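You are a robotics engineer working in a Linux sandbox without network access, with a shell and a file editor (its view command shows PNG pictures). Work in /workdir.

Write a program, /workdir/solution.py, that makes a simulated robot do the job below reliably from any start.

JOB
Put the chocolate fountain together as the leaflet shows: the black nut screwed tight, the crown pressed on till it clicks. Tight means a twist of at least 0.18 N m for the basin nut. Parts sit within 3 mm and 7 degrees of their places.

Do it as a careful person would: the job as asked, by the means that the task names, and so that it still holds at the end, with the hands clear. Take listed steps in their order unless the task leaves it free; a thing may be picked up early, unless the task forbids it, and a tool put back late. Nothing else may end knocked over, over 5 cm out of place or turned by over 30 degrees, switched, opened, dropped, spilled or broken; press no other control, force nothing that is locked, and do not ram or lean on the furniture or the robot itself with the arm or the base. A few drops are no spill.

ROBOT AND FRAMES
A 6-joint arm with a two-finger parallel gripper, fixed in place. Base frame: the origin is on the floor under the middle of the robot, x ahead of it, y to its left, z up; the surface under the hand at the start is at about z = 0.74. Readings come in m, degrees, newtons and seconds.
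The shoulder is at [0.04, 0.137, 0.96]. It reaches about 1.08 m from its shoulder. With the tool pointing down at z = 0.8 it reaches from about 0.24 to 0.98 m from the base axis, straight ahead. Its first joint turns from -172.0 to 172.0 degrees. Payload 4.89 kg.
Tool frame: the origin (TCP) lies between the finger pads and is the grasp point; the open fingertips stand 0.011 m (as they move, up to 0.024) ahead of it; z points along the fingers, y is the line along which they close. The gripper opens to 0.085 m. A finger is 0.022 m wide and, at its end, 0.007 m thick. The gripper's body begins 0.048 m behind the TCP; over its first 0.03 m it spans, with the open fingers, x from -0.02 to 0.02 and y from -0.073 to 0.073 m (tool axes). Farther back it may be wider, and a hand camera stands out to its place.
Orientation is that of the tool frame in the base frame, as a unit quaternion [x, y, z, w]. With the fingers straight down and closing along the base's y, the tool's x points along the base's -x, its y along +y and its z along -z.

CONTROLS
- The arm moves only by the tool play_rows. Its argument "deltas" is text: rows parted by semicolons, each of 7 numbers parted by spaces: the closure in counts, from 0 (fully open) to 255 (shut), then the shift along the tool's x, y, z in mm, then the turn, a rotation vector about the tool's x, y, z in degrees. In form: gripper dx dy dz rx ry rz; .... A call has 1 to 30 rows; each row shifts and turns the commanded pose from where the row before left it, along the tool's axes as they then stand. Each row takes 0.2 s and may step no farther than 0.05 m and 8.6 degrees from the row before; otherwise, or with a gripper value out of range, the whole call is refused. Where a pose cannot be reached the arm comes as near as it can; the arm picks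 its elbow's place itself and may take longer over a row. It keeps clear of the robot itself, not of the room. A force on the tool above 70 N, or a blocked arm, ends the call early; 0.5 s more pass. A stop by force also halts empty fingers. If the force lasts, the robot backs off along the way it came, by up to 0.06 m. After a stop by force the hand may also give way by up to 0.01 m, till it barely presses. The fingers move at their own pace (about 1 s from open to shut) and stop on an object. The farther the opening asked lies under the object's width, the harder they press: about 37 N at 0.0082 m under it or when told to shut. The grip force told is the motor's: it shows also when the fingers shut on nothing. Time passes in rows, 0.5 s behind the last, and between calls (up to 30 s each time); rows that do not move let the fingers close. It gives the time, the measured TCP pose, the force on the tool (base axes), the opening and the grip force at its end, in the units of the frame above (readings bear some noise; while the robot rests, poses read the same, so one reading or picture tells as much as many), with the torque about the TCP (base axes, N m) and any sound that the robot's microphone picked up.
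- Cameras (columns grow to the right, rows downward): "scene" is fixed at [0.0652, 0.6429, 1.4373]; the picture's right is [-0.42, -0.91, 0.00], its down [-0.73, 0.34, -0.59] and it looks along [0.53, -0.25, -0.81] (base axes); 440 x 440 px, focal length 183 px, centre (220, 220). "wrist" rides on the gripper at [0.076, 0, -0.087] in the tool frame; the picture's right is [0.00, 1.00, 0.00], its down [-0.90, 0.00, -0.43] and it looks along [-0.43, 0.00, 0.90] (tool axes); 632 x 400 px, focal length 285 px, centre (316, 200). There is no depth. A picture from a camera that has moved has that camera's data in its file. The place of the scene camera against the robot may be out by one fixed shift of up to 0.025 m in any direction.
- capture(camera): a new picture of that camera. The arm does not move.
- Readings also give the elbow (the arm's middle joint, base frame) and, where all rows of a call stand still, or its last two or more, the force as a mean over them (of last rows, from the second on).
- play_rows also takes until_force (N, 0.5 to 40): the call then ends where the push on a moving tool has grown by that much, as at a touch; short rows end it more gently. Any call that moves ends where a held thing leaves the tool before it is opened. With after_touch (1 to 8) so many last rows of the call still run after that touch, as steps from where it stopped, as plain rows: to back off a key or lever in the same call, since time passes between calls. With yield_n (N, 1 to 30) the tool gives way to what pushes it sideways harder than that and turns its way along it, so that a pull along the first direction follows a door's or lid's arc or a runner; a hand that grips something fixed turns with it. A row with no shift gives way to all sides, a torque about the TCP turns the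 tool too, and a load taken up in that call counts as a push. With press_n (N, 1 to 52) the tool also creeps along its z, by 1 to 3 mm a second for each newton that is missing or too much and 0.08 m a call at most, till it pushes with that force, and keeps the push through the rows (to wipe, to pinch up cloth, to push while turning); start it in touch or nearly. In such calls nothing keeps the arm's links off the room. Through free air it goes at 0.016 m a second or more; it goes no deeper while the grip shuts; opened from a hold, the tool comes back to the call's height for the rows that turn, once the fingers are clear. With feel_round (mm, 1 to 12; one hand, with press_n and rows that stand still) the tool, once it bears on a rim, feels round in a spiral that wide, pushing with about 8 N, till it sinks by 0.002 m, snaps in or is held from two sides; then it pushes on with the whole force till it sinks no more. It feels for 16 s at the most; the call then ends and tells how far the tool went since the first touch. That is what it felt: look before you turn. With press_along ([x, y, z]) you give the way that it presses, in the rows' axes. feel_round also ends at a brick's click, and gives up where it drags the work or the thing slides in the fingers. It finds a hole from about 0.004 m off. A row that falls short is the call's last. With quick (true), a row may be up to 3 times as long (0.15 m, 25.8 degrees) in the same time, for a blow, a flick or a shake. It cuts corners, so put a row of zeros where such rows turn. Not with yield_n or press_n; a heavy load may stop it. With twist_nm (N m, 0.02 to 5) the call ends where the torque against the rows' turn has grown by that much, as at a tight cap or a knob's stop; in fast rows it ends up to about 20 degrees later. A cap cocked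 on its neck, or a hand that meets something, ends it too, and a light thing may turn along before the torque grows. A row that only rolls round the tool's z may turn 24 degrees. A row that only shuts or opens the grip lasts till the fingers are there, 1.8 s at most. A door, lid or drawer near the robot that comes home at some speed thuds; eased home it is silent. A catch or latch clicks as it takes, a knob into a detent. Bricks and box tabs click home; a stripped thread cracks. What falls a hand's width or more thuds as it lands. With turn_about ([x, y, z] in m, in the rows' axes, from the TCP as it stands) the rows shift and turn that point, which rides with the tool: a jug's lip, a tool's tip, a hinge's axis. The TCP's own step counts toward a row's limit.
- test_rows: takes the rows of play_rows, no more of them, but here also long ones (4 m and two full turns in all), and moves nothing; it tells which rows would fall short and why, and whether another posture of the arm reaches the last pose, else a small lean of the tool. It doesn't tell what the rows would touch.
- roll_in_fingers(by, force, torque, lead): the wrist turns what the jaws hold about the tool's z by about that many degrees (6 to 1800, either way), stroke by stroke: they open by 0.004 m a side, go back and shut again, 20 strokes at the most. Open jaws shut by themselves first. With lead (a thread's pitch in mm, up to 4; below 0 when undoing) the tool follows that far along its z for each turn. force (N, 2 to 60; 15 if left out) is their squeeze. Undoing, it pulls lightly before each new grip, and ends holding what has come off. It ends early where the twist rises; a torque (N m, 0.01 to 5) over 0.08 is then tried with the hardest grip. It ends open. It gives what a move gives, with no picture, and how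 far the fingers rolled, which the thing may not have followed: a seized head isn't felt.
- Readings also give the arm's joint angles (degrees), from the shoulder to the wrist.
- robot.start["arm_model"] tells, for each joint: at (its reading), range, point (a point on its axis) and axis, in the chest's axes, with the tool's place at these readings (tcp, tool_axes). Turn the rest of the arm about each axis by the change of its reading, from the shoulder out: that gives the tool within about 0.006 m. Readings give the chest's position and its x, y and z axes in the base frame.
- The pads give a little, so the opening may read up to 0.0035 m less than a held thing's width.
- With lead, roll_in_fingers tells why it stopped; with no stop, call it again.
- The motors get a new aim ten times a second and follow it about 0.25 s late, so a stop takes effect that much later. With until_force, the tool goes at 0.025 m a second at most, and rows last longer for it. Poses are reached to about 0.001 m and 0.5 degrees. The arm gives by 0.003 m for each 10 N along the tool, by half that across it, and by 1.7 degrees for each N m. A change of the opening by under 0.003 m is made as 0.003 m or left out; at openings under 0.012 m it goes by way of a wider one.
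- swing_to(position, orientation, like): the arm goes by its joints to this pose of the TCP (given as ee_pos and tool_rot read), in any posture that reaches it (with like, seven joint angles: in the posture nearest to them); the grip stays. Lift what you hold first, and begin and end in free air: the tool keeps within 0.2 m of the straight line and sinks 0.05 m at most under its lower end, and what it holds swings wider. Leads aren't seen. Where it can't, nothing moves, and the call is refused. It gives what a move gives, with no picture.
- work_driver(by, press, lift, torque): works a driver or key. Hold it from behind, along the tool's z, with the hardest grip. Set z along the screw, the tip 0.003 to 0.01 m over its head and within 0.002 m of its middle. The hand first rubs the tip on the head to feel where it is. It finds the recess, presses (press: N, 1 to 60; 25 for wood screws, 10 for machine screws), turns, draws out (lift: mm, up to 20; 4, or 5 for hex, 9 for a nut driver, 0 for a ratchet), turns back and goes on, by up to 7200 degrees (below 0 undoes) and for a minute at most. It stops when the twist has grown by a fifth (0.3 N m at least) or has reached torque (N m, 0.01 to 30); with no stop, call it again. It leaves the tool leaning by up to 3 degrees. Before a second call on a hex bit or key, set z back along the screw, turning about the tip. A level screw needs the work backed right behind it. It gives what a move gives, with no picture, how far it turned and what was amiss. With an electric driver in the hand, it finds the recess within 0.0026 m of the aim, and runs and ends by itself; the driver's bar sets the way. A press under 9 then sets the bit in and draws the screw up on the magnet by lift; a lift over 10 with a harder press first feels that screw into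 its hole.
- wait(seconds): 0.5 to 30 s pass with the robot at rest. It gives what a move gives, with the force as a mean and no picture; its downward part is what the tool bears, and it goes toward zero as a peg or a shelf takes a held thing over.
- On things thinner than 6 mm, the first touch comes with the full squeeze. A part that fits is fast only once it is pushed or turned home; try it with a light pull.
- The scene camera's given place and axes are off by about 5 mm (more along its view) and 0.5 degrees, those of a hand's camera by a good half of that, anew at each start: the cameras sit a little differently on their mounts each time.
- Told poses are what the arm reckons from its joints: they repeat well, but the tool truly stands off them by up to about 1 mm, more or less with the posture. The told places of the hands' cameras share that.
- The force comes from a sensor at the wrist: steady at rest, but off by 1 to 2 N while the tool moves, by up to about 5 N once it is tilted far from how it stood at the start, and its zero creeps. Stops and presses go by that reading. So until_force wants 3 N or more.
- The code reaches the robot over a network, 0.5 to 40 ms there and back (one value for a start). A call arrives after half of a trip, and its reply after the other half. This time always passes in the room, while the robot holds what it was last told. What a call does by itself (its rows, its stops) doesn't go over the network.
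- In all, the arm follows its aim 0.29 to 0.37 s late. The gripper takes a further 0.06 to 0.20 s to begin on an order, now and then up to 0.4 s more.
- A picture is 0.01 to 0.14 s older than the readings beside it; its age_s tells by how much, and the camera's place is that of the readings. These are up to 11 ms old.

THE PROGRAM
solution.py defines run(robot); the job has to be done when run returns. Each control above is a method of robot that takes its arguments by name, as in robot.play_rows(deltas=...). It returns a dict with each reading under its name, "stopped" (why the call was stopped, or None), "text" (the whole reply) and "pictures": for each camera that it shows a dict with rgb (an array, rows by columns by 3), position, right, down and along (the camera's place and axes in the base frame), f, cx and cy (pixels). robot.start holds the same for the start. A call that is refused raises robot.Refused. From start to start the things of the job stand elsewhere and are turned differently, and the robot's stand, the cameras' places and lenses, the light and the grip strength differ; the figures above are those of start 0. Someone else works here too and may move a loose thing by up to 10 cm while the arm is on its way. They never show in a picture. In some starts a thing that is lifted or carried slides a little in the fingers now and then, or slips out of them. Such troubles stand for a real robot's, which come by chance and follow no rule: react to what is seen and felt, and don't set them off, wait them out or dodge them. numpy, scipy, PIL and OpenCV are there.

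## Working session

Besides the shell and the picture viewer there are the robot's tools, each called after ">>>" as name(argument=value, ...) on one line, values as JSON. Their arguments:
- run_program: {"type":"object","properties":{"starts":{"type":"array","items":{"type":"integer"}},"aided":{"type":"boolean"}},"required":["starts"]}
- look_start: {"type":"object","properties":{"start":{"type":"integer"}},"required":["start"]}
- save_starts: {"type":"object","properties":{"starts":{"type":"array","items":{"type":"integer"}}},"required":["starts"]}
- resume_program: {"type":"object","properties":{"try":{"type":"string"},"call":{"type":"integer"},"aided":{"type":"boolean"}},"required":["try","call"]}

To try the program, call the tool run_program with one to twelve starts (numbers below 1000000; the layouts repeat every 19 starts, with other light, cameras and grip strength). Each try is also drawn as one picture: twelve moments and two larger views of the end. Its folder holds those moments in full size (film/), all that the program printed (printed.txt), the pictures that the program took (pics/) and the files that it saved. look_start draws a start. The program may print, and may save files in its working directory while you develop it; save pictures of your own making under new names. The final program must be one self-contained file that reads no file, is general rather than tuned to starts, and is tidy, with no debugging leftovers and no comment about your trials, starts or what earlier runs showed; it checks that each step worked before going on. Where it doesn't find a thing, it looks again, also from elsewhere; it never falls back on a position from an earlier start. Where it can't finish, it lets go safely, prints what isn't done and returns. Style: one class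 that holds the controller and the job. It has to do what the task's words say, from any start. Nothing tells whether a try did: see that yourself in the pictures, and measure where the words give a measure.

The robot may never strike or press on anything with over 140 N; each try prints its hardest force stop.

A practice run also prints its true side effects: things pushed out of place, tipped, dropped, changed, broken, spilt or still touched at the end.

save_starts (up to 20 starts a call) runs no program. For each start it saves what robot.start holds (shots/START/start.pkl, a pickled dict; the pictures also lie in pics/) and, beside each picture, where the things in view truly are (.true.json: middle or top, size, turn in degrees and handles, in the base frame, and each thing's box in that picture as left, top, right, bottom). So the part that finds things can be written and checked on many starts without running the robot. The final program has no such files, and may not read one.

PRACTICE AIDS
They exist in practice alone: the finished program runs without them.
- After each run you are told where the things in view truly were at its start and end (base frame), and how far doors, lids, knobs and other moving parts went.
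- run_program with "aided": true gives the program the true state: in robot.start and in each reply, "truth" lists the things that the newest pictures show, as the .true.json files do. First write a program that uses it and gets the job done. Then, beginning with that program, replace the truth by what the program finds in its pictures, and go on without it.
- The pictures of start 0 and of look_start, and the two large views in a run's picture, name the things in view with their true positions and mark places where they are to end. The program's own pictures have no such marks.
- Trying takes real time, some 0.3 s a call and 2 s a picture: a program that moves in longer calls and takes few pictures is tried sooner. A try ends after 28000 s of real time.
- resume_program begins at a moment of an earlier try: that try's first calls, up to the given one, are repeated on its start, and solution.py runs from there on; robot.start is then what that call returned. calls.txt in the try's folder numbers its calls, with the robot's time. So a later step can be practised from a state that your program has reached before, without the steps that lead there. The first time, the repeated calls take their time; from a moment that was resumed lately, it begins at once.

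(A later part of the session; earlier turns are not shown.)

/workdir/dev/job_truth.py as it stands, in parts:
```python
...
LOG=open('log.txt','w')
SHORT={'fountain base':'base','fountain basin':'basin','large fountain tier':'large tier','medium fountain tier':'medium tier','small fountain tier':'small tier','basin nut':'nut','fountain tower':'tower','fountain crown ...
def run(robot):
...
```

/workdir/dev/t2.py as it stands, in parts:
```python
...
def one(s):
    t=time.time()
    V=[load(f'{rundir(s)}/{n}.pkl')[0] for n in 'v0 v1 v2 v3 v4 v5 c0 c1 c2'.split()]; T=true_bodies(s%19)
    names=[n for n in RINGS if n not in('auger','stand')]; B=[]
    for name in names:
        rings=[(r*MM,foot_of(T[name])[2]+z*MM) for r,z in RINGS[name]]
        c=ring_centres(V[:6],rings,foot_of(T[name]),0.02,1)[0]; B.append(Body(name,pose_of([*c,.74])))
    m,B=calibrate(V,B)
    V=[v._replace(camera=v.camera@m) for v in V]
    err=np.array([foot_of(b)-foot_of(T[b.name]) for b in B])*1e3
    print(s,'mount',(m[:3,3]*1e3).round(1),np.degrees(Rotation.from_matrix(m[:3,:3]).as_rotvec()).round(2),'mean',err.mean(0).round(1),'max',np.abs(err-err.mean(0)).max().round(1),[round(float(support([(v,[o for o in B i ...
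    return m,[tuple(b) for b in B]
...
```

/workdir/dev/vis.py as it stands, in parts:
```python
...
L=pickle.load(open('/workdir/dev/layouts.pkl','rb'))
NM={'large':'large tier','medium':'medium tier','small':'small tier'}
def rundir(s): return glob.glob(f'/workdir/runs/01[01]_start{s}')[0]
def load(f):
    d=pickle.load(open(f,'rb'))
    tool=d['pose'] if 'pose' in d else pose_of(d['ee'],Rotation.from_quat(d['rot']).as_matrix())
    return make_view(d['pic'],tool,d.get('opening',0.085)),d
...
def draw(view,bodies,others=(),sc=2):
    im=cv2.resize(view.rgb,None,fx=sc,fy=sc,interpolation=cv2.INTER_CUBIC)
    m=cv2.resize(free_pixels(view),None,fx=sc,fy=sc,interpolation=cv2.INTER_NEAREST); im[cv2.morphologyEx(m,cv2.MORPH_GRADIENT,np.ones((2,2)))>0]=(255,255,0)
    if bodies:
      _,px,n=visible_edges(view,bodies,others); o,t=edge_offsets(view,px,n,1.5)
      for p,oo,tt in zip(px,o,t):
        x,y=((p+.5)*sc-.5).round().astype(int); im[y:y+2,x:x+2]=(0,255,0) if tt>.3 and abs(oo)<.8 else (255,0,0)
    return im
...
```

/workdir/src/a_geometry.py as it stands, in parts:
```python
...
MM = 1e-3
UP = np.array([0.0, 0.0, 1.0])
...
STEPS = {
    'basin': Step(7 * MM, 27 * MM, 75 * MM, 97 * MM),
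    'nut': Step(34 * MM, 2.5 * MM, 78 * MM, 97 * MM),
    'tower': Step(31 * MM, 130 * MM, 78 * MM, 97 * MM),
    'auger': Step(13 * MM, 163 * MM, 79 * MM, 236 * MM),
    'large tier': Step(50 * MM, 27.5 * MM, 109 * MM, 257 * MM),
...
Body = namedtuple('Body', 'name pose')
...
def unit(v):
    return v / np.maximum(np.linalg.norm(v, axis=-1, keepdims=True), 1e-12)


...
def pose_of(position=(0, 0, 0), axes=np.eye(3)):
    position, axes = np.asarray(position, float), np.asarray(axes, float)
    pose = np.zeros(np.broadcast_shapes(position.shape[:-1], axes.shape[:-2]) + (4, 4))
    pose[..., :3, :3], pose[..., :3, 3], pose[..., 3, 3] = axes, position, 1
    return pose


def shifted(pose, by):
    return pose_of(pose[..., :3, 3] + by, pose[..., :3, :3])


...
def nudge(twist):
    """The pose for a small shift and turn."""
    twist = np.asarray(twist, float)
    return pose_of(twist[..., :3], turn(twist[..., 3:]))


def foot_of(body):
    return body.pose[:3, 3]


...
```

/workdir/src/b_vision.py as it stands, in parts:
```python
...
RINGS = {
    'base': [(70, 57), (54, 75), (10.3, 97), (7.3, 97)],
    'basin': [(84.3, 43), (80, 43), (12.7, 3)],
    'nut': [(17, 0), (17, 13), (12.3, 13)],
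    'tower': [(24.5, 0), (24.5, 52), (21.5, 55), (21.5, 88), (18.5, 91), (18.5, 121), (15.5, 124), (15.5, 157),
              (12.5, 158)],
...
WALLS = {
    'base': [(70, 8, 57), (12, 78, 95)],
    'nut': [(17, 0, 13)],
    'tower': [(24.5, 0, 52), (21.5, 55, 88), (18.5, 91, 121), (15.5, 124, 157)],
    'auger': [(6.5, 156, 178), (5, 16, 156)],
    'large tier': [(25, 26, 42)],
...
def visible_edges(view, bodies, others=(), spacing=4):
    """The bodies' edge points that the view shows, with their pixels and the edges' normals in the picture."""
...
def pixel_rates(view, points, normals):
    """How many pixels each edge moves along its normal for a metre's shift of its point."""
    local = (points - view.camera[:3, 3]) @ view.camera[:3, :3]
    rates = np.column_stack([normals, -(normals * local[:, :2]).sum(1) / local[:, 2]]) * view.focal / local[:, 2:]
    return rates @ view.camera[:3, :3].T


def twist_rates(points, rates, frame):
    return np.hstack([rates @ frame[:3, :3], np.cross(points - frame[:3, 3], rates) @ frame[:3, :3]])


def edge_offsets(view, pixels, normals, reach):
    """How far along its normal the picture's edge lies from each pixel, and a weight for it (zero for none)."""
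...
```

```bash
cd /workdir/dev; cat > shape.py <<'E'
from vis import *
import scipy.sparse as sp, scipy.sparse.linalg as spl
cv2.setNumThreads(1)
SH={'fountain base':'base','fountain basin':'basin','large fountain tier':'large tier','medium fountain tier':'medium tier','small fountain tier':'small tier','basin nut':'nut','fountain tower':'tower','fountain crown':'crown','white auger':'auger','auger stand':'stand'}
cal=pickle.load(open('cal.pkl','rb'))
sets=[]  # dict(mount, views=[(view,[inst ids], held id)], inst={id:(Body,spread)})
for s in (19,21,22,23,26,27,29,33,36,37):
    m,B=cal[s]; V=[load(f'{rundir(s)}/{n}.pkl')[0] for n in 'v1 v3 v4 c0 c1 c2'.split()]
    sets.append(dict(mount=m,inst={b[0]:[Body(*b),[.01,.01,0,0,0,0]] for b in B},views=[(v,[b[0] for b in B]) for v in V]))
for run in sys.argv[1:]:
    S=dict(mount=np.eye(4),inst={},views=[],files=[])
    for f in sorted(glob.glob(f'../runs/{run}/*.pkl')):
        v,d=load(f); ids=[]; tag=f[:-4].split('_')[-1]
        if tag in('touch','pressed','felt','failed','shut'): continue
        for k,t in d['T'].items():
            if 'leaf' in k or k=='stand' or (k=='nut' and 'tower' in d['built']): continue
            x,y,_=t['centre']; a=np.radians(t['yaw'])
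            if d['held'] and d['held'][0]==k:
                if k=='basin': continue
                ax=d['held'][2]; sd=unit(np.cross([0,1,0],ax)); pose=pose_of(d['held'][1],np.column_stack([sd,np.cross(ax,sd),ax]))
                key=(k,'held',f); S['inst'][key]=[Body(k,v.tool@pose),[.002,.002,.002,.02,.02,0]]
            elif k in d['built']:
                if k=='nut' and d['name']=='nut' and tag!='tight': continue
                key=(k,'built',d['name'] if k!='basin' else 'nut' in d['built'] and tag not in('done','over')); S['inst'].setdefault(key,[Body(k,pose_of([x,y,.74+STEPS[k].seat])),[.002,.002,.002,.005,.005,0]])
            else:
                if k=='base': x,y=x-.003*np.sin(a),y+.003*np.cos(a)
                key=(k,round(t['centre'][0]/.004),round(t['centre'][1]/.004)); S['inst'].setdefault(key,[Body(k,pose_of([x,y,.74+(.006 if k=='auger' else 0)])),[.003,.003,0,0,0,0]])
            ids.append(key)
        S['views'].append((v,ids)); S['files'].append(f)
    sets.append(S)
keys=[(n,'r',i,j) for n in RINGS for i in range(len(RINGS[n])) for j in (0,1)]+[(n,'w',i,0) for n in WALLS for i in range(len(WALLS[n]))]; kid={k:i for i,k in enumerate(keys)}
R0={n:np.array(v,float) for n,v in RINGS.items()}; W0={n:np.array(v,float) for n,v in WALLS.items()}
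shape=np.zeros(len(keys))
for it,reach in enumerate((8,8,5,5,3,3,2.5,2,2,1.5,1.5,1.5)):
    n=len(keys); spread=[1e-5 if it<4 else 1.5e-3]*n; I=[];J=[];X=[];off=[];tr=[];row=0;lab=[]
    for S in sets:
        S['col']=n; spread+=[.003,.003,.005,.006,.006,.006,.003]; n+=7; S['icol']={}
        for k,(b,sp_) in S['inst'].items(): S['icol'][k]=n; n+=6; spread+=[max(x,1e-8) for x in sp_]
        for v,ids in S['views']:
            v=v._replace(camera=v.camera@S['mount'])
            for k in ids:
                b=S['inst'][k][0]; P,px,nn=visible_edges(v,[b],[S['inst'][o][0] for o in ids if o!=k])
                if not len(P): continue
                r=pixel_rates(v,P,nn); o,t=edge_offsets(v,px,nn,reach); t=t*np.minimum(1,0.2/np.linalg.norm(P-v.camera[:3,3],axis=1))**2
                loc=(P-foot_of(b))@b.pose[:3,:3]; rad=np.hypot(loc[:,0],loc[:,1]); rl=r@b.pose[:3,:3]; dr=(rl[:,:2]*loc[:,:2]).sum(1)/rad
                dd=np.hypot(rad[:,None]/MM-np.array(RINGS[b.name])[:,0],loc[:,2:]/MM-np.array(RINGS[b.name])[:,1]); ring=dd.min(1)<1e-3; ri=dd.argmin(1)
                wi=np.abs(rad[:,None]/MM-np.array(WALLS.get(b.name,[(0,0,0)]))[:,0]).argmin(1)
                c0=np.array([kid[(b.name,'r',a,0)] if g else kid[(b.name,'w',w,0)] for g,a,w in zip(ring,ri,wi)])
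                blk=np.column_stack([-twist_rates(P,r,v.camera),r[:,2],twist_rates(P,r,b.pose),dr,rl[:,2]*ring])
                cols=np.column_stack([np.tile(np.r_[S['col']+np.arange(7),S['icol'][k]+np.arange(6)],(len(P),1)),c0,np.minimum(c0+1,len(keys)-1)])
                I.append(np.repeat(row+np.arange(len(P)),15)); J.append(cols.ravel()); X.append(blk.ravel()); off.append(o); tr.append(t); row+=len(P); lab.append(c0)
    A=sp.csr_matrix((np.concatenate(X),(np.concatenate(I),np.concatenate(J))),shape=(row,n)); off=np.concatenate(off); tr=np.concatenate(tr); lab=np.concatenate(lab); K=(1.5/np.array(spread))**2; w=tr; prev=np.r_[shape,np.zeros(n-len(keys))]
    for _ in range(5):
        x=spl.spsolve((A.T@sp.diags(w)@A+sp.diags(K)).tocsc(),A.T@(w*off)-K*prev); res=off-A@x; w=tr/(1+(res/(reach/3))**2)
    shape+=x[:len(keys)]
    for (nm,ty,i,j),d in zip(keys,shape):
        if ty=='r': e=list(RINGS[nm][i]); e[j]=R0[nm][i,j]+d/MM; RINGS[nm][i]=tuple(e)
        else: WALLS[nm][i]=(W0[nm][i,0]+d/MM,*WALLS[nm][i][1:])
    for S in sets:
        S['mount']=S['mount']@nudge(x[S['col']:S['col']+6])
        for k,e in S['inst'].items(): e[0]=Body(e[0].name,shifted(e[0].pose@nudge(x[S['icol'][k]:S['icol'][k]+6]),x[S['col']+6]*UP))
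    print(it,np.median(np.abs(res[tr>.3])).round(3),flush=True)
q=lambda k: '%d%%'%(100*w[lab==kid[k]].sum()/max(1e-9,(tr>-1)[lab==kid[k]].sum()))
for nm in RINGS: print(nm,['(%.1f,%.1f) %s'%(*e,q((nm,'r',i,0))) for i,e in enumerate(RINGS[nm])],['%.1f %s'%(e[0],q((nm,'w',i,0))) for i,e in enumerate(WALLS.get(nm,[]))])
os.makedirs('ov',exist_ok=True)
for S in sets[10:]:
    print((S['mount'][:3,3]*1e3).round(1))
    for f,(v,ids) in zip(S['files'],S['views']):
        v=v._replace(camera=v.camera@S['mount']); cv2.imwrite('ov/'+f.split('/')[-2]+'_'+os.path.basename(f)[:-4]+'.png',draw(v,[S['inst'][k][0] for k in ids],sc=2)[:,:,::-1])
pickle.dump({r:S['mount'] for r,S in zip(sys.argv[1:],sets[10:])},open('mounts.pkl','wb'))
E
time python3 shape.py 013_start1 013_start5 013_start13 2>&1 | tail -18
cat > ovs.py <<'E'
import cv2,glob,sys,numpy as np
ims=[]
for n in sys.argv[3:]:
    f=glob.glob(f'/workdir/dev/ov/{sys.argv[1]}_*{n}.png')[0]; ims.append(cv2.imread(f)[0:680,300:964])
c=int(sys.argv[2])
while len(ims)%c: ims.append(ims[0]*0)
cv2.imwrite('/workdir/dev/m.png',np.vstack([np.hstack(ims[i:i+c]) for i in range(0,len(ims),c)]))
E
python3 ovs.py 013_start1 3 nut_hover tower_hover auger_hover large_hover small_hover crown_hover
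```

```text
7 0.235
8 0.235
9 0.225
10 0.223
11 0.222
base ['(69.5,55.0) 35%', '(54.1,74.5) 34%', '(10.5,97.3) 38%', '(7.3,97.3) 40%'] ['69.8 18%', '12.0 33%']
basin ['(84.4,43.3) 38%', '(80.3,43.3) 42%', '(12.8,3.5) 26%'] []
nut ['(16.3,-0.0) 41%', '(15.9,13.1) 29%', '(12.6,13.2) 28%'] ['16.8 30%']
tower ['(24.3,0.1) 15%', '(24.5,52.2) 28%', '(21.6,55.3) 25%', '(21.6,88.2) 30%', '(18.6,91.3) 30%', '(18.5,120.8) 35%', '(15.5,123.9) 37%', '(15.4,156.5) 35%', '(12.6,157.3) 42%'] ['24.4 17%', '21.5 25%', '18.5 34%', '15.5 39%']
auger ['(6.6,177.9) 49%', '(6.9,154.0) 14%'] ['6.6 46%', '4.5 11%']
stand ['(13.0,66.0) 0%'] []
large tier ['(64.0,0.3) 22%', '(26.2,26.0) 25%', '(25.2,42.0) 28%', '(22.1,42.0) 29%', '(22.2,23.5) 16%'] ['25.2 18%']
medium tier ['(49.9,0.1) 25%', '(23.2,21.1) 21%', '(22.2,37.1) 20%', '(19.1,37.1) 22%', '(19.3,18.4) 23%'] ['22.1 12%']
small tier ['(37.9,0.5) 29%', '(20.1,17.5) 24%', '(19.2,33.4) 29%', '(16.1,33.4) 28%', '(16.1,15.1) 24%'] ['19.1 16%']
crown ['(19.4,0.1) 19%', '(28.0,19.2) 25%', '(27.9,32.2) 28%', '(26.1,32.2) 31%', '(18.4,13.3) 24%', '(9.4,13.2) 22%'] ['19.1 20%', '27.9 18%']
[-2.2 -1.7  5.1]
[-2.8 -1.5 -0.1]
[ 0.6 -2.2  3.5]
real	1m51.719s
user	1m49.301s
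sys	0m2.343s
```

View /workdir/dev/m.png

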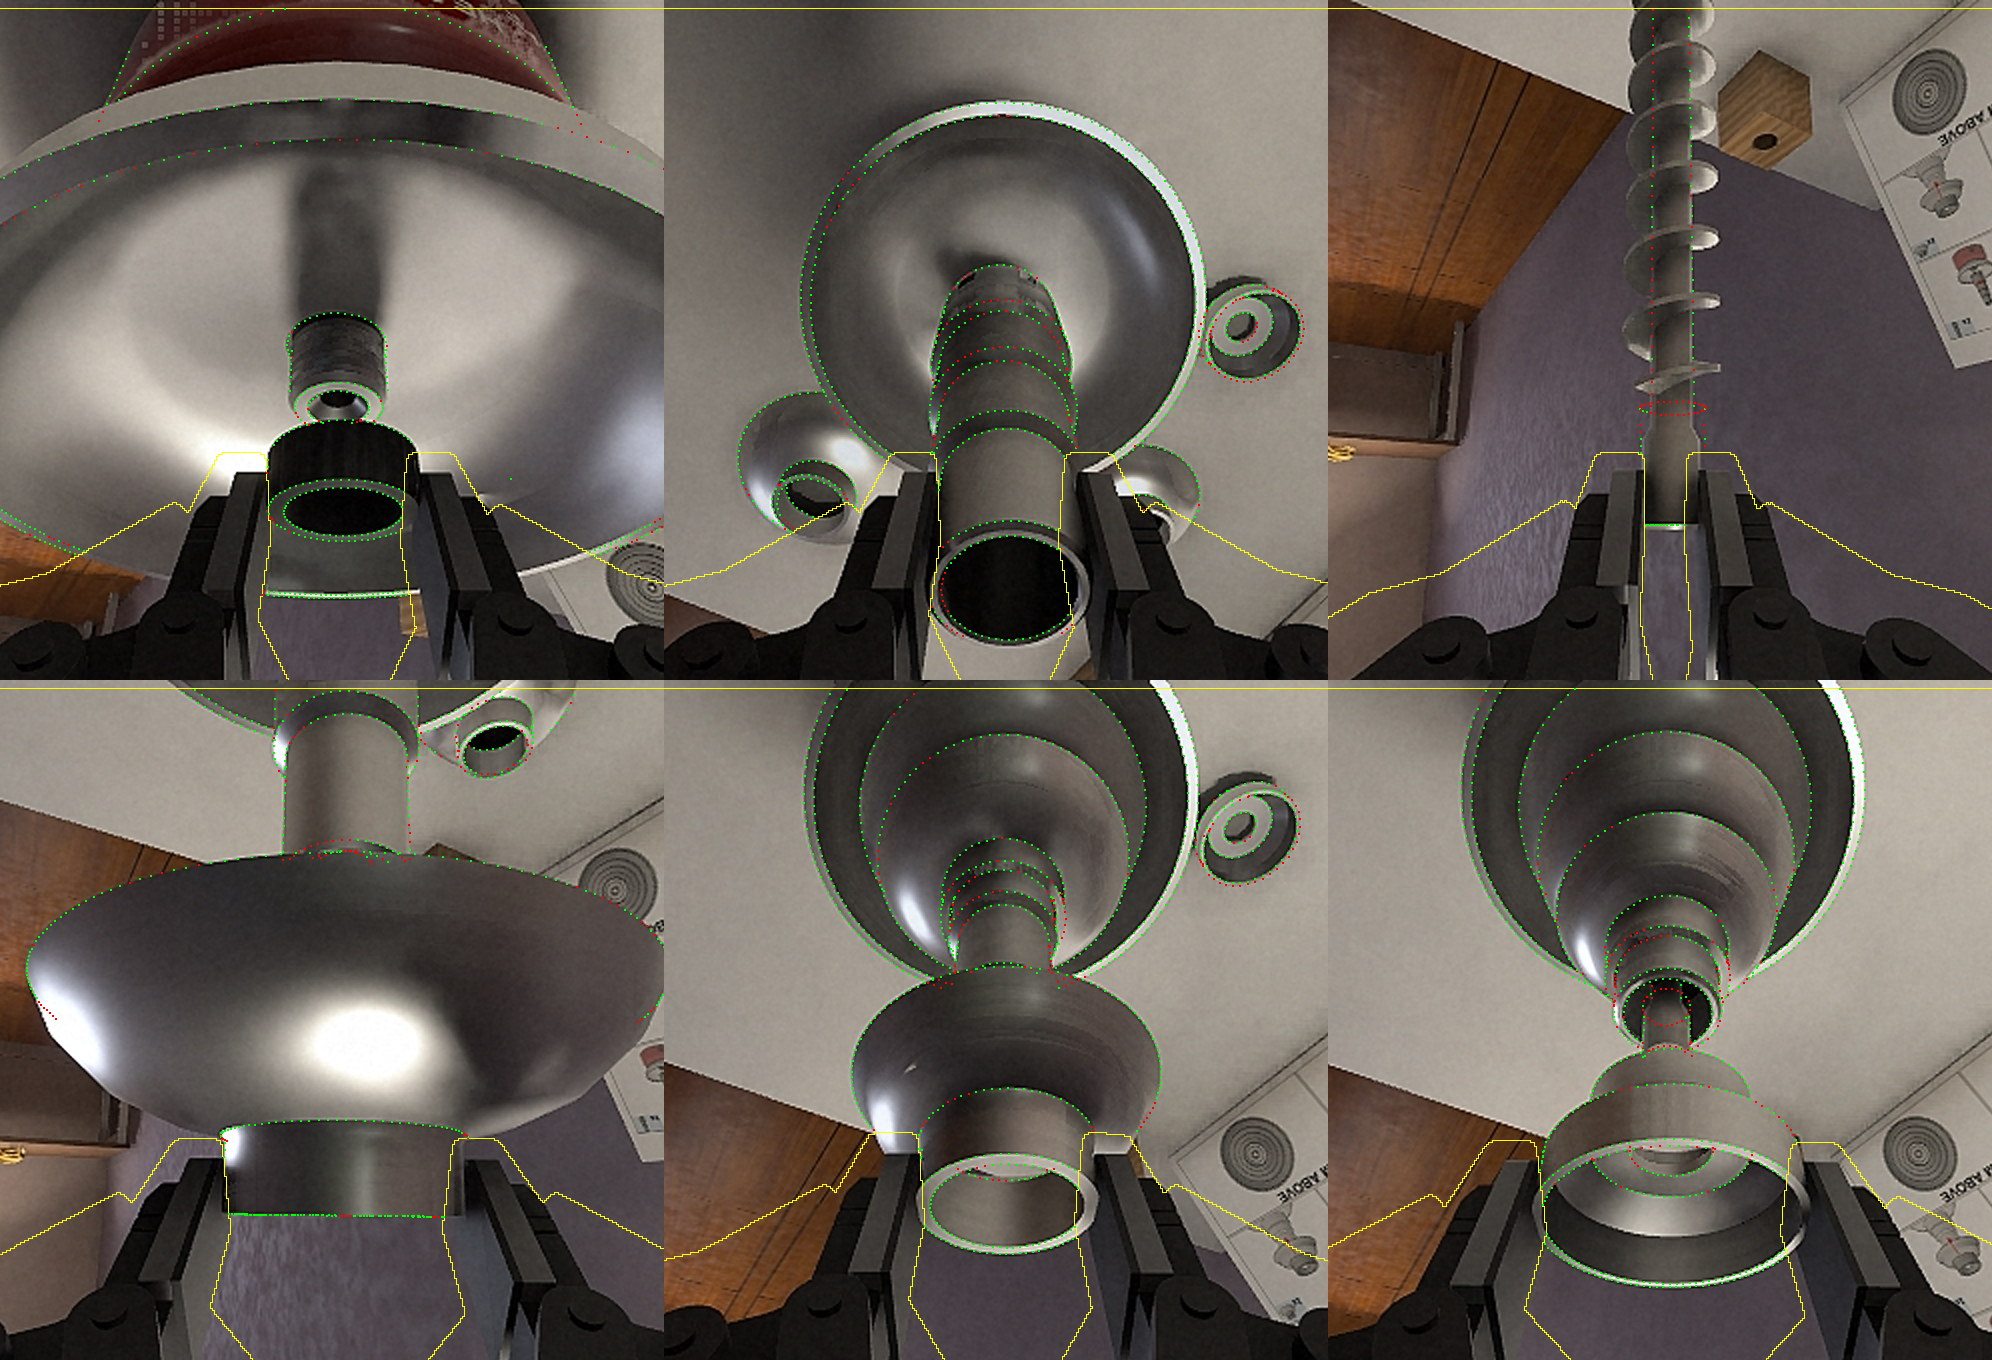

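```bash
cd /workdir; ls . src dev; wc -l src/* dev/*.py; cat src/a_geometry.py
```

```text
.:
dev
pics
runs
shots
solution.py
src
start0

dev:
cal.pkl
cal13.pkl
ex1.py
ex2.py
ex3.py
ex4.py
ex5.py
ex6.py
ex7.py
ex8.py
feas.py
fit.py
fit1.py
fit2.py
fit3.py
job_truth.py
layouts.pkl
layouts.py
layouts_literal.py
leaf.py
leaf0.png
leaf1.png
leaf2.png
leaf3.png
leaf4.png
lib.py
m.png
m2.png
mont.py
mounts.pkl
o_base_b.png
o_base_c.png
o_base_d.png
o_basin_a.png
o_basin_b.png
o_basin_c.png
o_crown_b.png
o_crown_c.png
o_crown_d.png
o_large_a.png
o_large_b.png
o_large_c.png
o_medium_b.png
o_medium_c.png
o_medium_d.png
o_small_a.png
o_small_b.png
o_small_c.png
o_tower_a.png
o_tower_b.png
o_tower_c.png
ov
ovs.py
scenes0.png
scenes1.png
shape.py
sheet.py
short.sh
t1.py
t2.py
vis.py
wrists.png

src:
a_geometry.py
b_vision.py
c_head.py
c_plan.py
  294 src/a_geometry.py
  283 src/b_vision.py
   89 src/c_head.py
   69 src/c_plan.py
   15 dev/ex1.py
   32 dev/ex2.py
   28 dev/ex3.py
   30 dev/ex4.py
   14 dev/ex5.py
   26 dev/ex6.py
   15 dev/ex7.py
   27 dev/ex8.py
   32 dev/feas.py
   34 dev/fit.py
   27 dev/fit1.py
   37 dev/fit2.py
   37 dev/fit3.py
  107 dev/job_truth.py
   23 dev/layouts.py
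    1 dev/layouts_literal.py
   18 dev/leaf.py
  103 dev/lib.py
   13 dev/mont.py
    7 dev/ovs.py
   70 dev/shape.py
   18 dev/sheet.py
   11 dev/t1.py
   17 dev/t2.py
   28 dev/vis.py
 1505 total
"""Puts the chocolate fountain together: basin, nut, tower, auger, three tiers, crown.

All parts are bodies of revolution. Their outlines serve both to find them in the wrist camera's
pictures and to keep the arm clear of them. Lengths are in m unless they stand beside MM.
"""
import math
from collections import namedtuple
from functools import lru_cache

import cv2
import numpy as np
from scipy import ndimage, optimize
from scipy.spatial.transform import Rotation

MM = 1e-3
UP = np.array([0.0, 0.0, 1.0])
FINGERS_DOWN = np.diag([1.0, -1.0, -1.0])
FULL_OPENING = 0.085
TABLE = 0.74

# Half sections as (radius, height above the foot), in mm.
OUTLINES = {
    'base': [(0, 0), (70, 0), (70, 57), (56, 72), (54, 72), (54, 75), (12, 75), (12, 95), (10.3, 97),
             (7.3, 97), (4.3, 94), (4.3, 79), (0, 79)],
    'knob': [(60, 10), (79, 10), (79, 45), (60, 45)],
    'basin': [(12.7, 0), (52, 0), (68, 11), (78, 24), (82, 34), (84.3, 43), (80, 43), (78, 34), (74, 24),
              (65, 13), (50, 3), (12.7, 3)],
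    'nut': [(12.3, 0), (17, 0), (17, 13), (12.3, 13)],
    'tower': [(21.5, 0), (24.5, 0), (24.5, 52), (21.5, 55), (21.5, 88), (18.5, 91), (18.5, 121), (15.5, 124),
              (15.5, 157), (14.5, 158), (12.5, 158), (12.5, 20), (21.5, 16)],
    'auger': [(0, 0), (4, 0), (5, 16), (11.5, 16), (11.5, 144), (5, 144), (5, 156), (6.5, 156), (6.5, 178),
              (0, 178)],
    'stand': [(13, 0), (45, 0), (45, 66), (13, 66)],
    'large tier': [(61, 0), (64, 0), (55, 10), (42, 19), (25, 26), (25, 42), (22, 42), (22, 23), (41, 16),
                   (53, 8)],
    'medium tier': [(47, 0), (50, 0), (43, 9), (34, 16), (22, 22), (22, 37), (19, 37), (19, 19), (33, 13),
                    (41, 7)],
    'small tier': [(35, 0), (38, 0), (33, 8), (27, 14), (19, 18.5), (19, 33), (16, 33), (16, 15.5), (26, 11),
                   (31, 6)],
    'crown': [(16, 0), (19, 0), (19, 10), (28, 17), (28, 32), (26, 32), (26, 19), (18.8, 13), (9, 13),
              (9, 10.5), (16, 10.5)],
}

# width: across the grip; tips: the fingertips' height above the part's foot; seat: the foot's height
# above the table when the part is in place; entry: the same when it first meets the fountain.
Step = namedtuple('Step', 'width tips seat entry')
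STEPS = {
    'basin': Step(7 * MM, 27 * MM, 75 * MM, 97 * MM),
    'nut': Step(34 * MM, 2.5 * MM, 78 * MM, 97 * MM),
    'tower': Step(31 * MM, 130 * MM, 78 * MM, 97 * MM),
    'auger': Step(13 * MM, 163 * MM, 79 * MM, 236 * MM),
    'large tier': Step(50 * MM, 27.5 * MM, 109 * MM, 257 * MM),
    'medium tier': Step(44 * MM, 23.5 * MM, 149 * MM, 257 * MM),
    'small tier': Step(38 * MM, 20 * MM, 186 * MM, 257 * MM),
    'crown': Step(56 * MM, 18 * MM, 225.5 * MM, 257 * MM),
}
AUGER_FOOT = 6 * MM
BOARD_WIDTH, BOARD_LENGTH, BOARD_LEAN = 0.42, 0.305, math.radians(30)

# A body's frame has its origin in the middle of its foot and its z along its axis.
Body = namedtuple('Body', 'name pose')
Grasp = namedtuple('Grasp', 'pose cost')
Arm = namedtuple('Arm', 'shoulder upper fore offset wrist hand limits')


# ---------------------------------------------------------------- poses

def unit(v):
    return v / np.maximum(np.linalg.norm(v, axis=-1, keepdims=True), 1e-12)


def wrap(angle):
    return (angle + np.pi) % (2 * np.pi) - np.pi


def level(angle):
    """The level unit vector with this heading."""
    angle = np.asarray(angle, float)
    return np.stack([np.cos(angle), np.sin(angle), np.zeros_like(angle)], -1)


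def turn(rotvec):
    return Rotation.from_rotvec(rotvec).as_matrix()


def pose_of(position=(0, 0, 0), axes=np.eye(3)):
    position, axes = np.asarray(position, float), np.asarray(axes, float)
    pose = np.zeros(np.broadcast_shapes(position.shape[:-1], axes.shape[:-2]) + (4, 4))
    pose[..., :3, :3], pose[..., :3, 3], pose[..., 3, 3] = axes, position, 1
    return pose


def shifted(pose, by):
    return pose_of(pose[..., :3, 3] + by, pose[..., :3, :3])


def carried(pose, points):
    return points @ np.swapaxes(pose[..., :3, :3], -1, -2) + pose[..., None, :3, 3]


def swing(source, target):
    """The rotation vector of the shortest turn from one direction to another."""
    normal = np.cross(source, target)
    return unit(normal) * math.atan2(np.linalg.norm(normal), source @ target)


def nudge(twist):
    """The pose for a small shift and turn."""
    twist = np.asarray(twist, float)
    return pose_of(twist[..., :3], turn(twist[..., 3:]))


def foot_of(body):
    return body.pose[:3, 3]


def moved(body, by):
    return Body(body.name, by @ body.pose)


# ---------------------------------------------------------------- shapes

FIELD_CELL, FIELD_BORDER = 0.25 * MM, 40 * MM


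@lru_cache(None)
def size_of(name):
    """Greatest radius and height."""
    return tuple(np.max(OUTLINES[name], axis=0) * MM)


@lru_cache(None)
def distance_field(name):
    radius, height = size_of(name)
    solid = np.zeros((int((height + 2 * FIELD_BORDER) / FIELD_CELL), int((radius + FIELD_BORDER) / FIELD_CELL)),
                     np.uint8)
    corners = (np.array(OUTLINES[name]) * MM + [0, FIELD_BORDER]) / FIELD_CELL
    cv2.fillPoly(solid, [np.round(corners).astype(np.int32)], 1)
    outside, inside = (cv2.distanceTransform(mask, cv2.DIST_L2, 5) for mask in (1 - solid, solid))
    return (outside - inside) * FIELD_CELL


def distance_to(body, points):
    """Signed distance from the points to the body's surface."""
    offset = points - foot_of(body)
    if body.name == 'leaflet':
        return distance_to_board(offset @ body.pose[:3, :3])
    field = distance_field(body.name)
    height = offset @ body.pose[:3, 2]
    column = np.sqrt(np.maximum(np.einsum('...i,...i', offset, offset) - height ** 2, 0)) / FIELD_CELL
    row = (height + FIELD_BORDER) / FIELD_CELL
    near_row, near_column = np.clip(row, 0, field.shape[0] - 1), np.minimum(column, field.shape[1] - 1)
    beyond = np.hypot(row - near_row, column - near_column) * FIELD_CELL
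    return field[(near_row + 0.5).astype(int), (near_column + 0.5).astype(int)] + 0.7 * beyond


def distance_to_board(points):
    """The leaflet's board leans back from its foot line; the room under it counts as taken."""
    side, back, height = np.moveaxis(points, -1, 0)
    gaps = np.array([np.max([height * math.sin(BOARD_LEAN) - back * math.cos(BOARD_LEAN), back - 0.2,
                             height - BOARD_LENGTH * math.cos(BOARD_LEAN)], axis=0), np.abs(side) - BOARD_WIDTH / 2])
    return np.hypot(*np.maximum(gaps, 0)) + np.minimum(gaps.max(0), 0)


def along_polygon(corners, spacing):
    corners = np.asarray(corners, float)
    return np.concatenate([np.linspace(a, b, int(np.linalg.norm(b - a) / spacing) + 1, endpoint=False)
                           for a, b in zip(corners, np.roll(corners, -1, axis=0))])


@lru_cache(None)
def skin_of(name):
    """Points on the outside of a part, in its own frame."""
    hull = cv2.convexHull(np.array(OUTLINES[name] + [(0, 0)], np.float32))[:, 0]
    section = along_polygon(hull, 30) * MM
    angles = np.linspace(0, 2 * np.pi, 24 if size_of(name)[0] > 0.03 else 8, endpoint=False)
    return (section[:, None, :1] * level(angles) + section[:, None, 1:] * UP).reshape(-1, 3)


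# ---------------------------------------------------------------- hand and arm

def fingertip(opening):
    """How far the fingertips stand ahead of the TCP."""
    return math.sqrt(0.0575 ** 2 - (opening / 2 - 0.0055) ** 2) - 0.033


def finger_slabs(opening):
    """One finger's links as (half thickness, outline in the tool's y and z), in mm; the pad comes first."""
    y, z = opening / 2 / MM, fingertip(opening) / MM
    return [(11, [(y, z), (y + 7.5, z), (y + 10, z - 22), (y + 10, z - 38), (y, z - 38)]),
            (14, [(y + 2, z - 34), (y + 12, z - 22), (y + 32, z - 46), (y + 32, z - 56), (y + 2, z - 50)]),
            (20, [(0, -50), (y + 1, z - 40), (y + 14, z - 42), (y + 32, z - 50), (73, -68), (73, -92), (0, -95)])]


@lru_cache(None)
def hand_points(opening):
    """Points on the hand in the tool frame, and which of them belong to the fingers' ends."""
    points, ends = [], []
    for index, (half, outline) in enumerate(finger_slabs(opening)):
        edge = [(x, side * y, z) for y, z in along_polygon(outline, 13) for side in (-1, 1) for x in (-half, 0, half)]
        points += edge
        ends += [index < 2] * len(edge)
    camera = [(x, y, z) for x, z in along_polygon([(54, -80), (92, -80), (102, -100), (90, -130), (40, -130)], 16)
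              for y in (-25, -8, 8, 25)]
    housing = [(40 * math.cos(a), 40 * math.sin(a), z) for a in np.arange(16) * np.pi / 8 for z in (-76, -95, -115)]
    points += camera + housing
    ends += [False] * len(camera + housing)
    return np.array(points) * MM, np.array(ends)


def read_arm(start):
    model = start['arm_model']
    point, axis = np.array(model['point']), np.array(model['axis'])

    def across(vector, normal):
        return np.linalg.norm(vector - normal * (vector @ normal))

    limits = np.array(model['range'])[[0, 1, 3, 4, 5, 6]] + [[5, -5], [5, -5], [12, -12], [8, -8], [0, 0], [8, -8]]
    limits[4] = 25, 155
    return Arm(np.array(start['chest position']) + point[0], across(point[3] - point[1], axis[1]),
               across(point[4] - point[3], axis[1]), (point[5] - point[0]) @ axis[1],
               across(point[6] - point[5], axis[6]), (np.array(model['tcp']) - point[5]) @ axis[6],
               np.radians(limits))


LINK_RADIUS = 0.052


def solve_arm(arm, poses):
    """Joint angles (nan out of reach) for tool poses, elbow up, and the centres of balls that cover the links."""
    x, y, z = (poses[..., :3, i] for i in range(3))
    wrist = poses[..., :3, 3] - arm.hand * z - arm.shoulder
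    with np.errstate(invalid='ignore'):
        pan = np.arctan2(wrist[..., 1], wrist[..., 0]) - np.arcsin(arm.offset / np.hypot(wrist[..., 0], wrist[..., 1]))
        out, left = level(pan), level(pan + np.pi / 2)
        pitch = np.arctan2((z * out).sum(-1), -z[..., 2])
        link = out * np.cos(pitch)[..., None] + UP * np.sin(pitch)[..., None]
        bend = wrist - arm.wrist * link
        reach, rise = (bend * out).sum(-1), bend[..., 2]
        elbow = np.arccos((reach ** 2 + rise ** 2 - arm.upper ** 2 - arm.fore ** 2) / (2 * arm.upper * arm.fore))
    lift = np.arctan2(reach, rise) - np.arctan2(arm.fore * np.sin(elbow), arm.upper + arm.fore * np.cos(elbow))
    joints = np.stack([pan, lift, elbow, lift + elbow + pitch, np.arccos(np.clip((z * left).sum(-1), -1, 1)),
                       np.arctan2((y * link).sum(-1), -(x * link).sum(-1))], -1)
    knee = arm.upper * (out * np.sin(lift)[..., None] + UP * np.cos(lift)[..., None])
    chain = [(knee, bend - arm.offset * left, 9), (bend - arm.offset * left, bend + 0.015 * left, 5),
             (bend - 0.015 * link, wrist + 0.015 * link, 4), (wrist - 0.015 * z, wrist + (arm.hand - 0.15) * z, 4)]
    balls = np.stack([a + (b - a) * t for a, b, count in chain for t in np.linspace(0, 1, count)], -2)
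    return joints, balls + arm.shoulder


def polar_state(arm, pose):
    """A pose as radius and bearing round the arm's axis, height, the hand's heading and its lean."""
    offset = pose[:3, 3] - arm.shoulder
    bearing = math.atan2(offset[1], offset[0])
    lean = swing(-UP, pose[:3, 2])
    ahead = turn(-lean) @ pose[:3, 0]
    heading = math.atan2(ahead[1], ahead[0])
    joints = np.nan_to_num(solve_arm(arm, pose)[0])
    by_joints = wrap(joints[0] - bearing) - joints[5]
    relative = by_joints + wrap(heading - bearing - np.pi - by_joints)
    return np.array([math.hypot(*offset[:2]), bearing, pose[2, 3], relative, *(turn(-heading * UP) @ lean)[:2]])


def polar_poses(arm, states):
    radius, bearing, height, relative = states[:, :4].T
    position = arm.shoulder * [1, 1, 0] + radius[:, None] * level(bearing) + height[:, None] * UP
    lean = np.column_stack([states[:, 4:], np.zeros(len(states))])
    return pose_of(position, turn((bearing + np.pi + relative)[:, None] * UP) @ turn(lean) @ FINGERS_DOWN)


def span(a, b):
    """About how far the hand's points travel between two polar states."""
    change = b - a
    return max(np.linalg.norm(change[:3] * [1, max(a[0], b[0]), 1]),
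               0.2 * (abs(change[3] + change[1]) + np.linalg.norm(change[4:])))


def grasps_for(name):
    """The tool's poses in the frame of an upright part. The hand leans about its closing line."""
    step = STEPS[name]
    tip = fingertip(step.width)
    if name == 'basin':
        grasps = []
        for side in (-1, 1):
            axes = turn([-side * math.radians(9), 0, 0]) @ FINGERS_DOWN
            grasps.append(Grasp(pose_of([0, side * 78.5 * MM, step.tips] - tip * axes[:, 2], axes), 0))
        return grasps
    grasps = []
    for lean in (0, 10, 20, 30, 38, 45, 52, 60, -10, -20, -30, -45, -62):
        axes = turn([0, math.radians(lean), 0]) @ FINGERS_DOWN
        position = -axes @ [np.clip(lean / 45, -1, 1) * 7 * MM, 0, tip]
        position[2] = step.tips - (axes @ [np.sign(lean) * 11 * MM, 0, tip])[2]
        grasps.append(Grasp(pose_of(position, axes), abs(lean) / (45 if lean > 0 else 30)))
    return grasps
```

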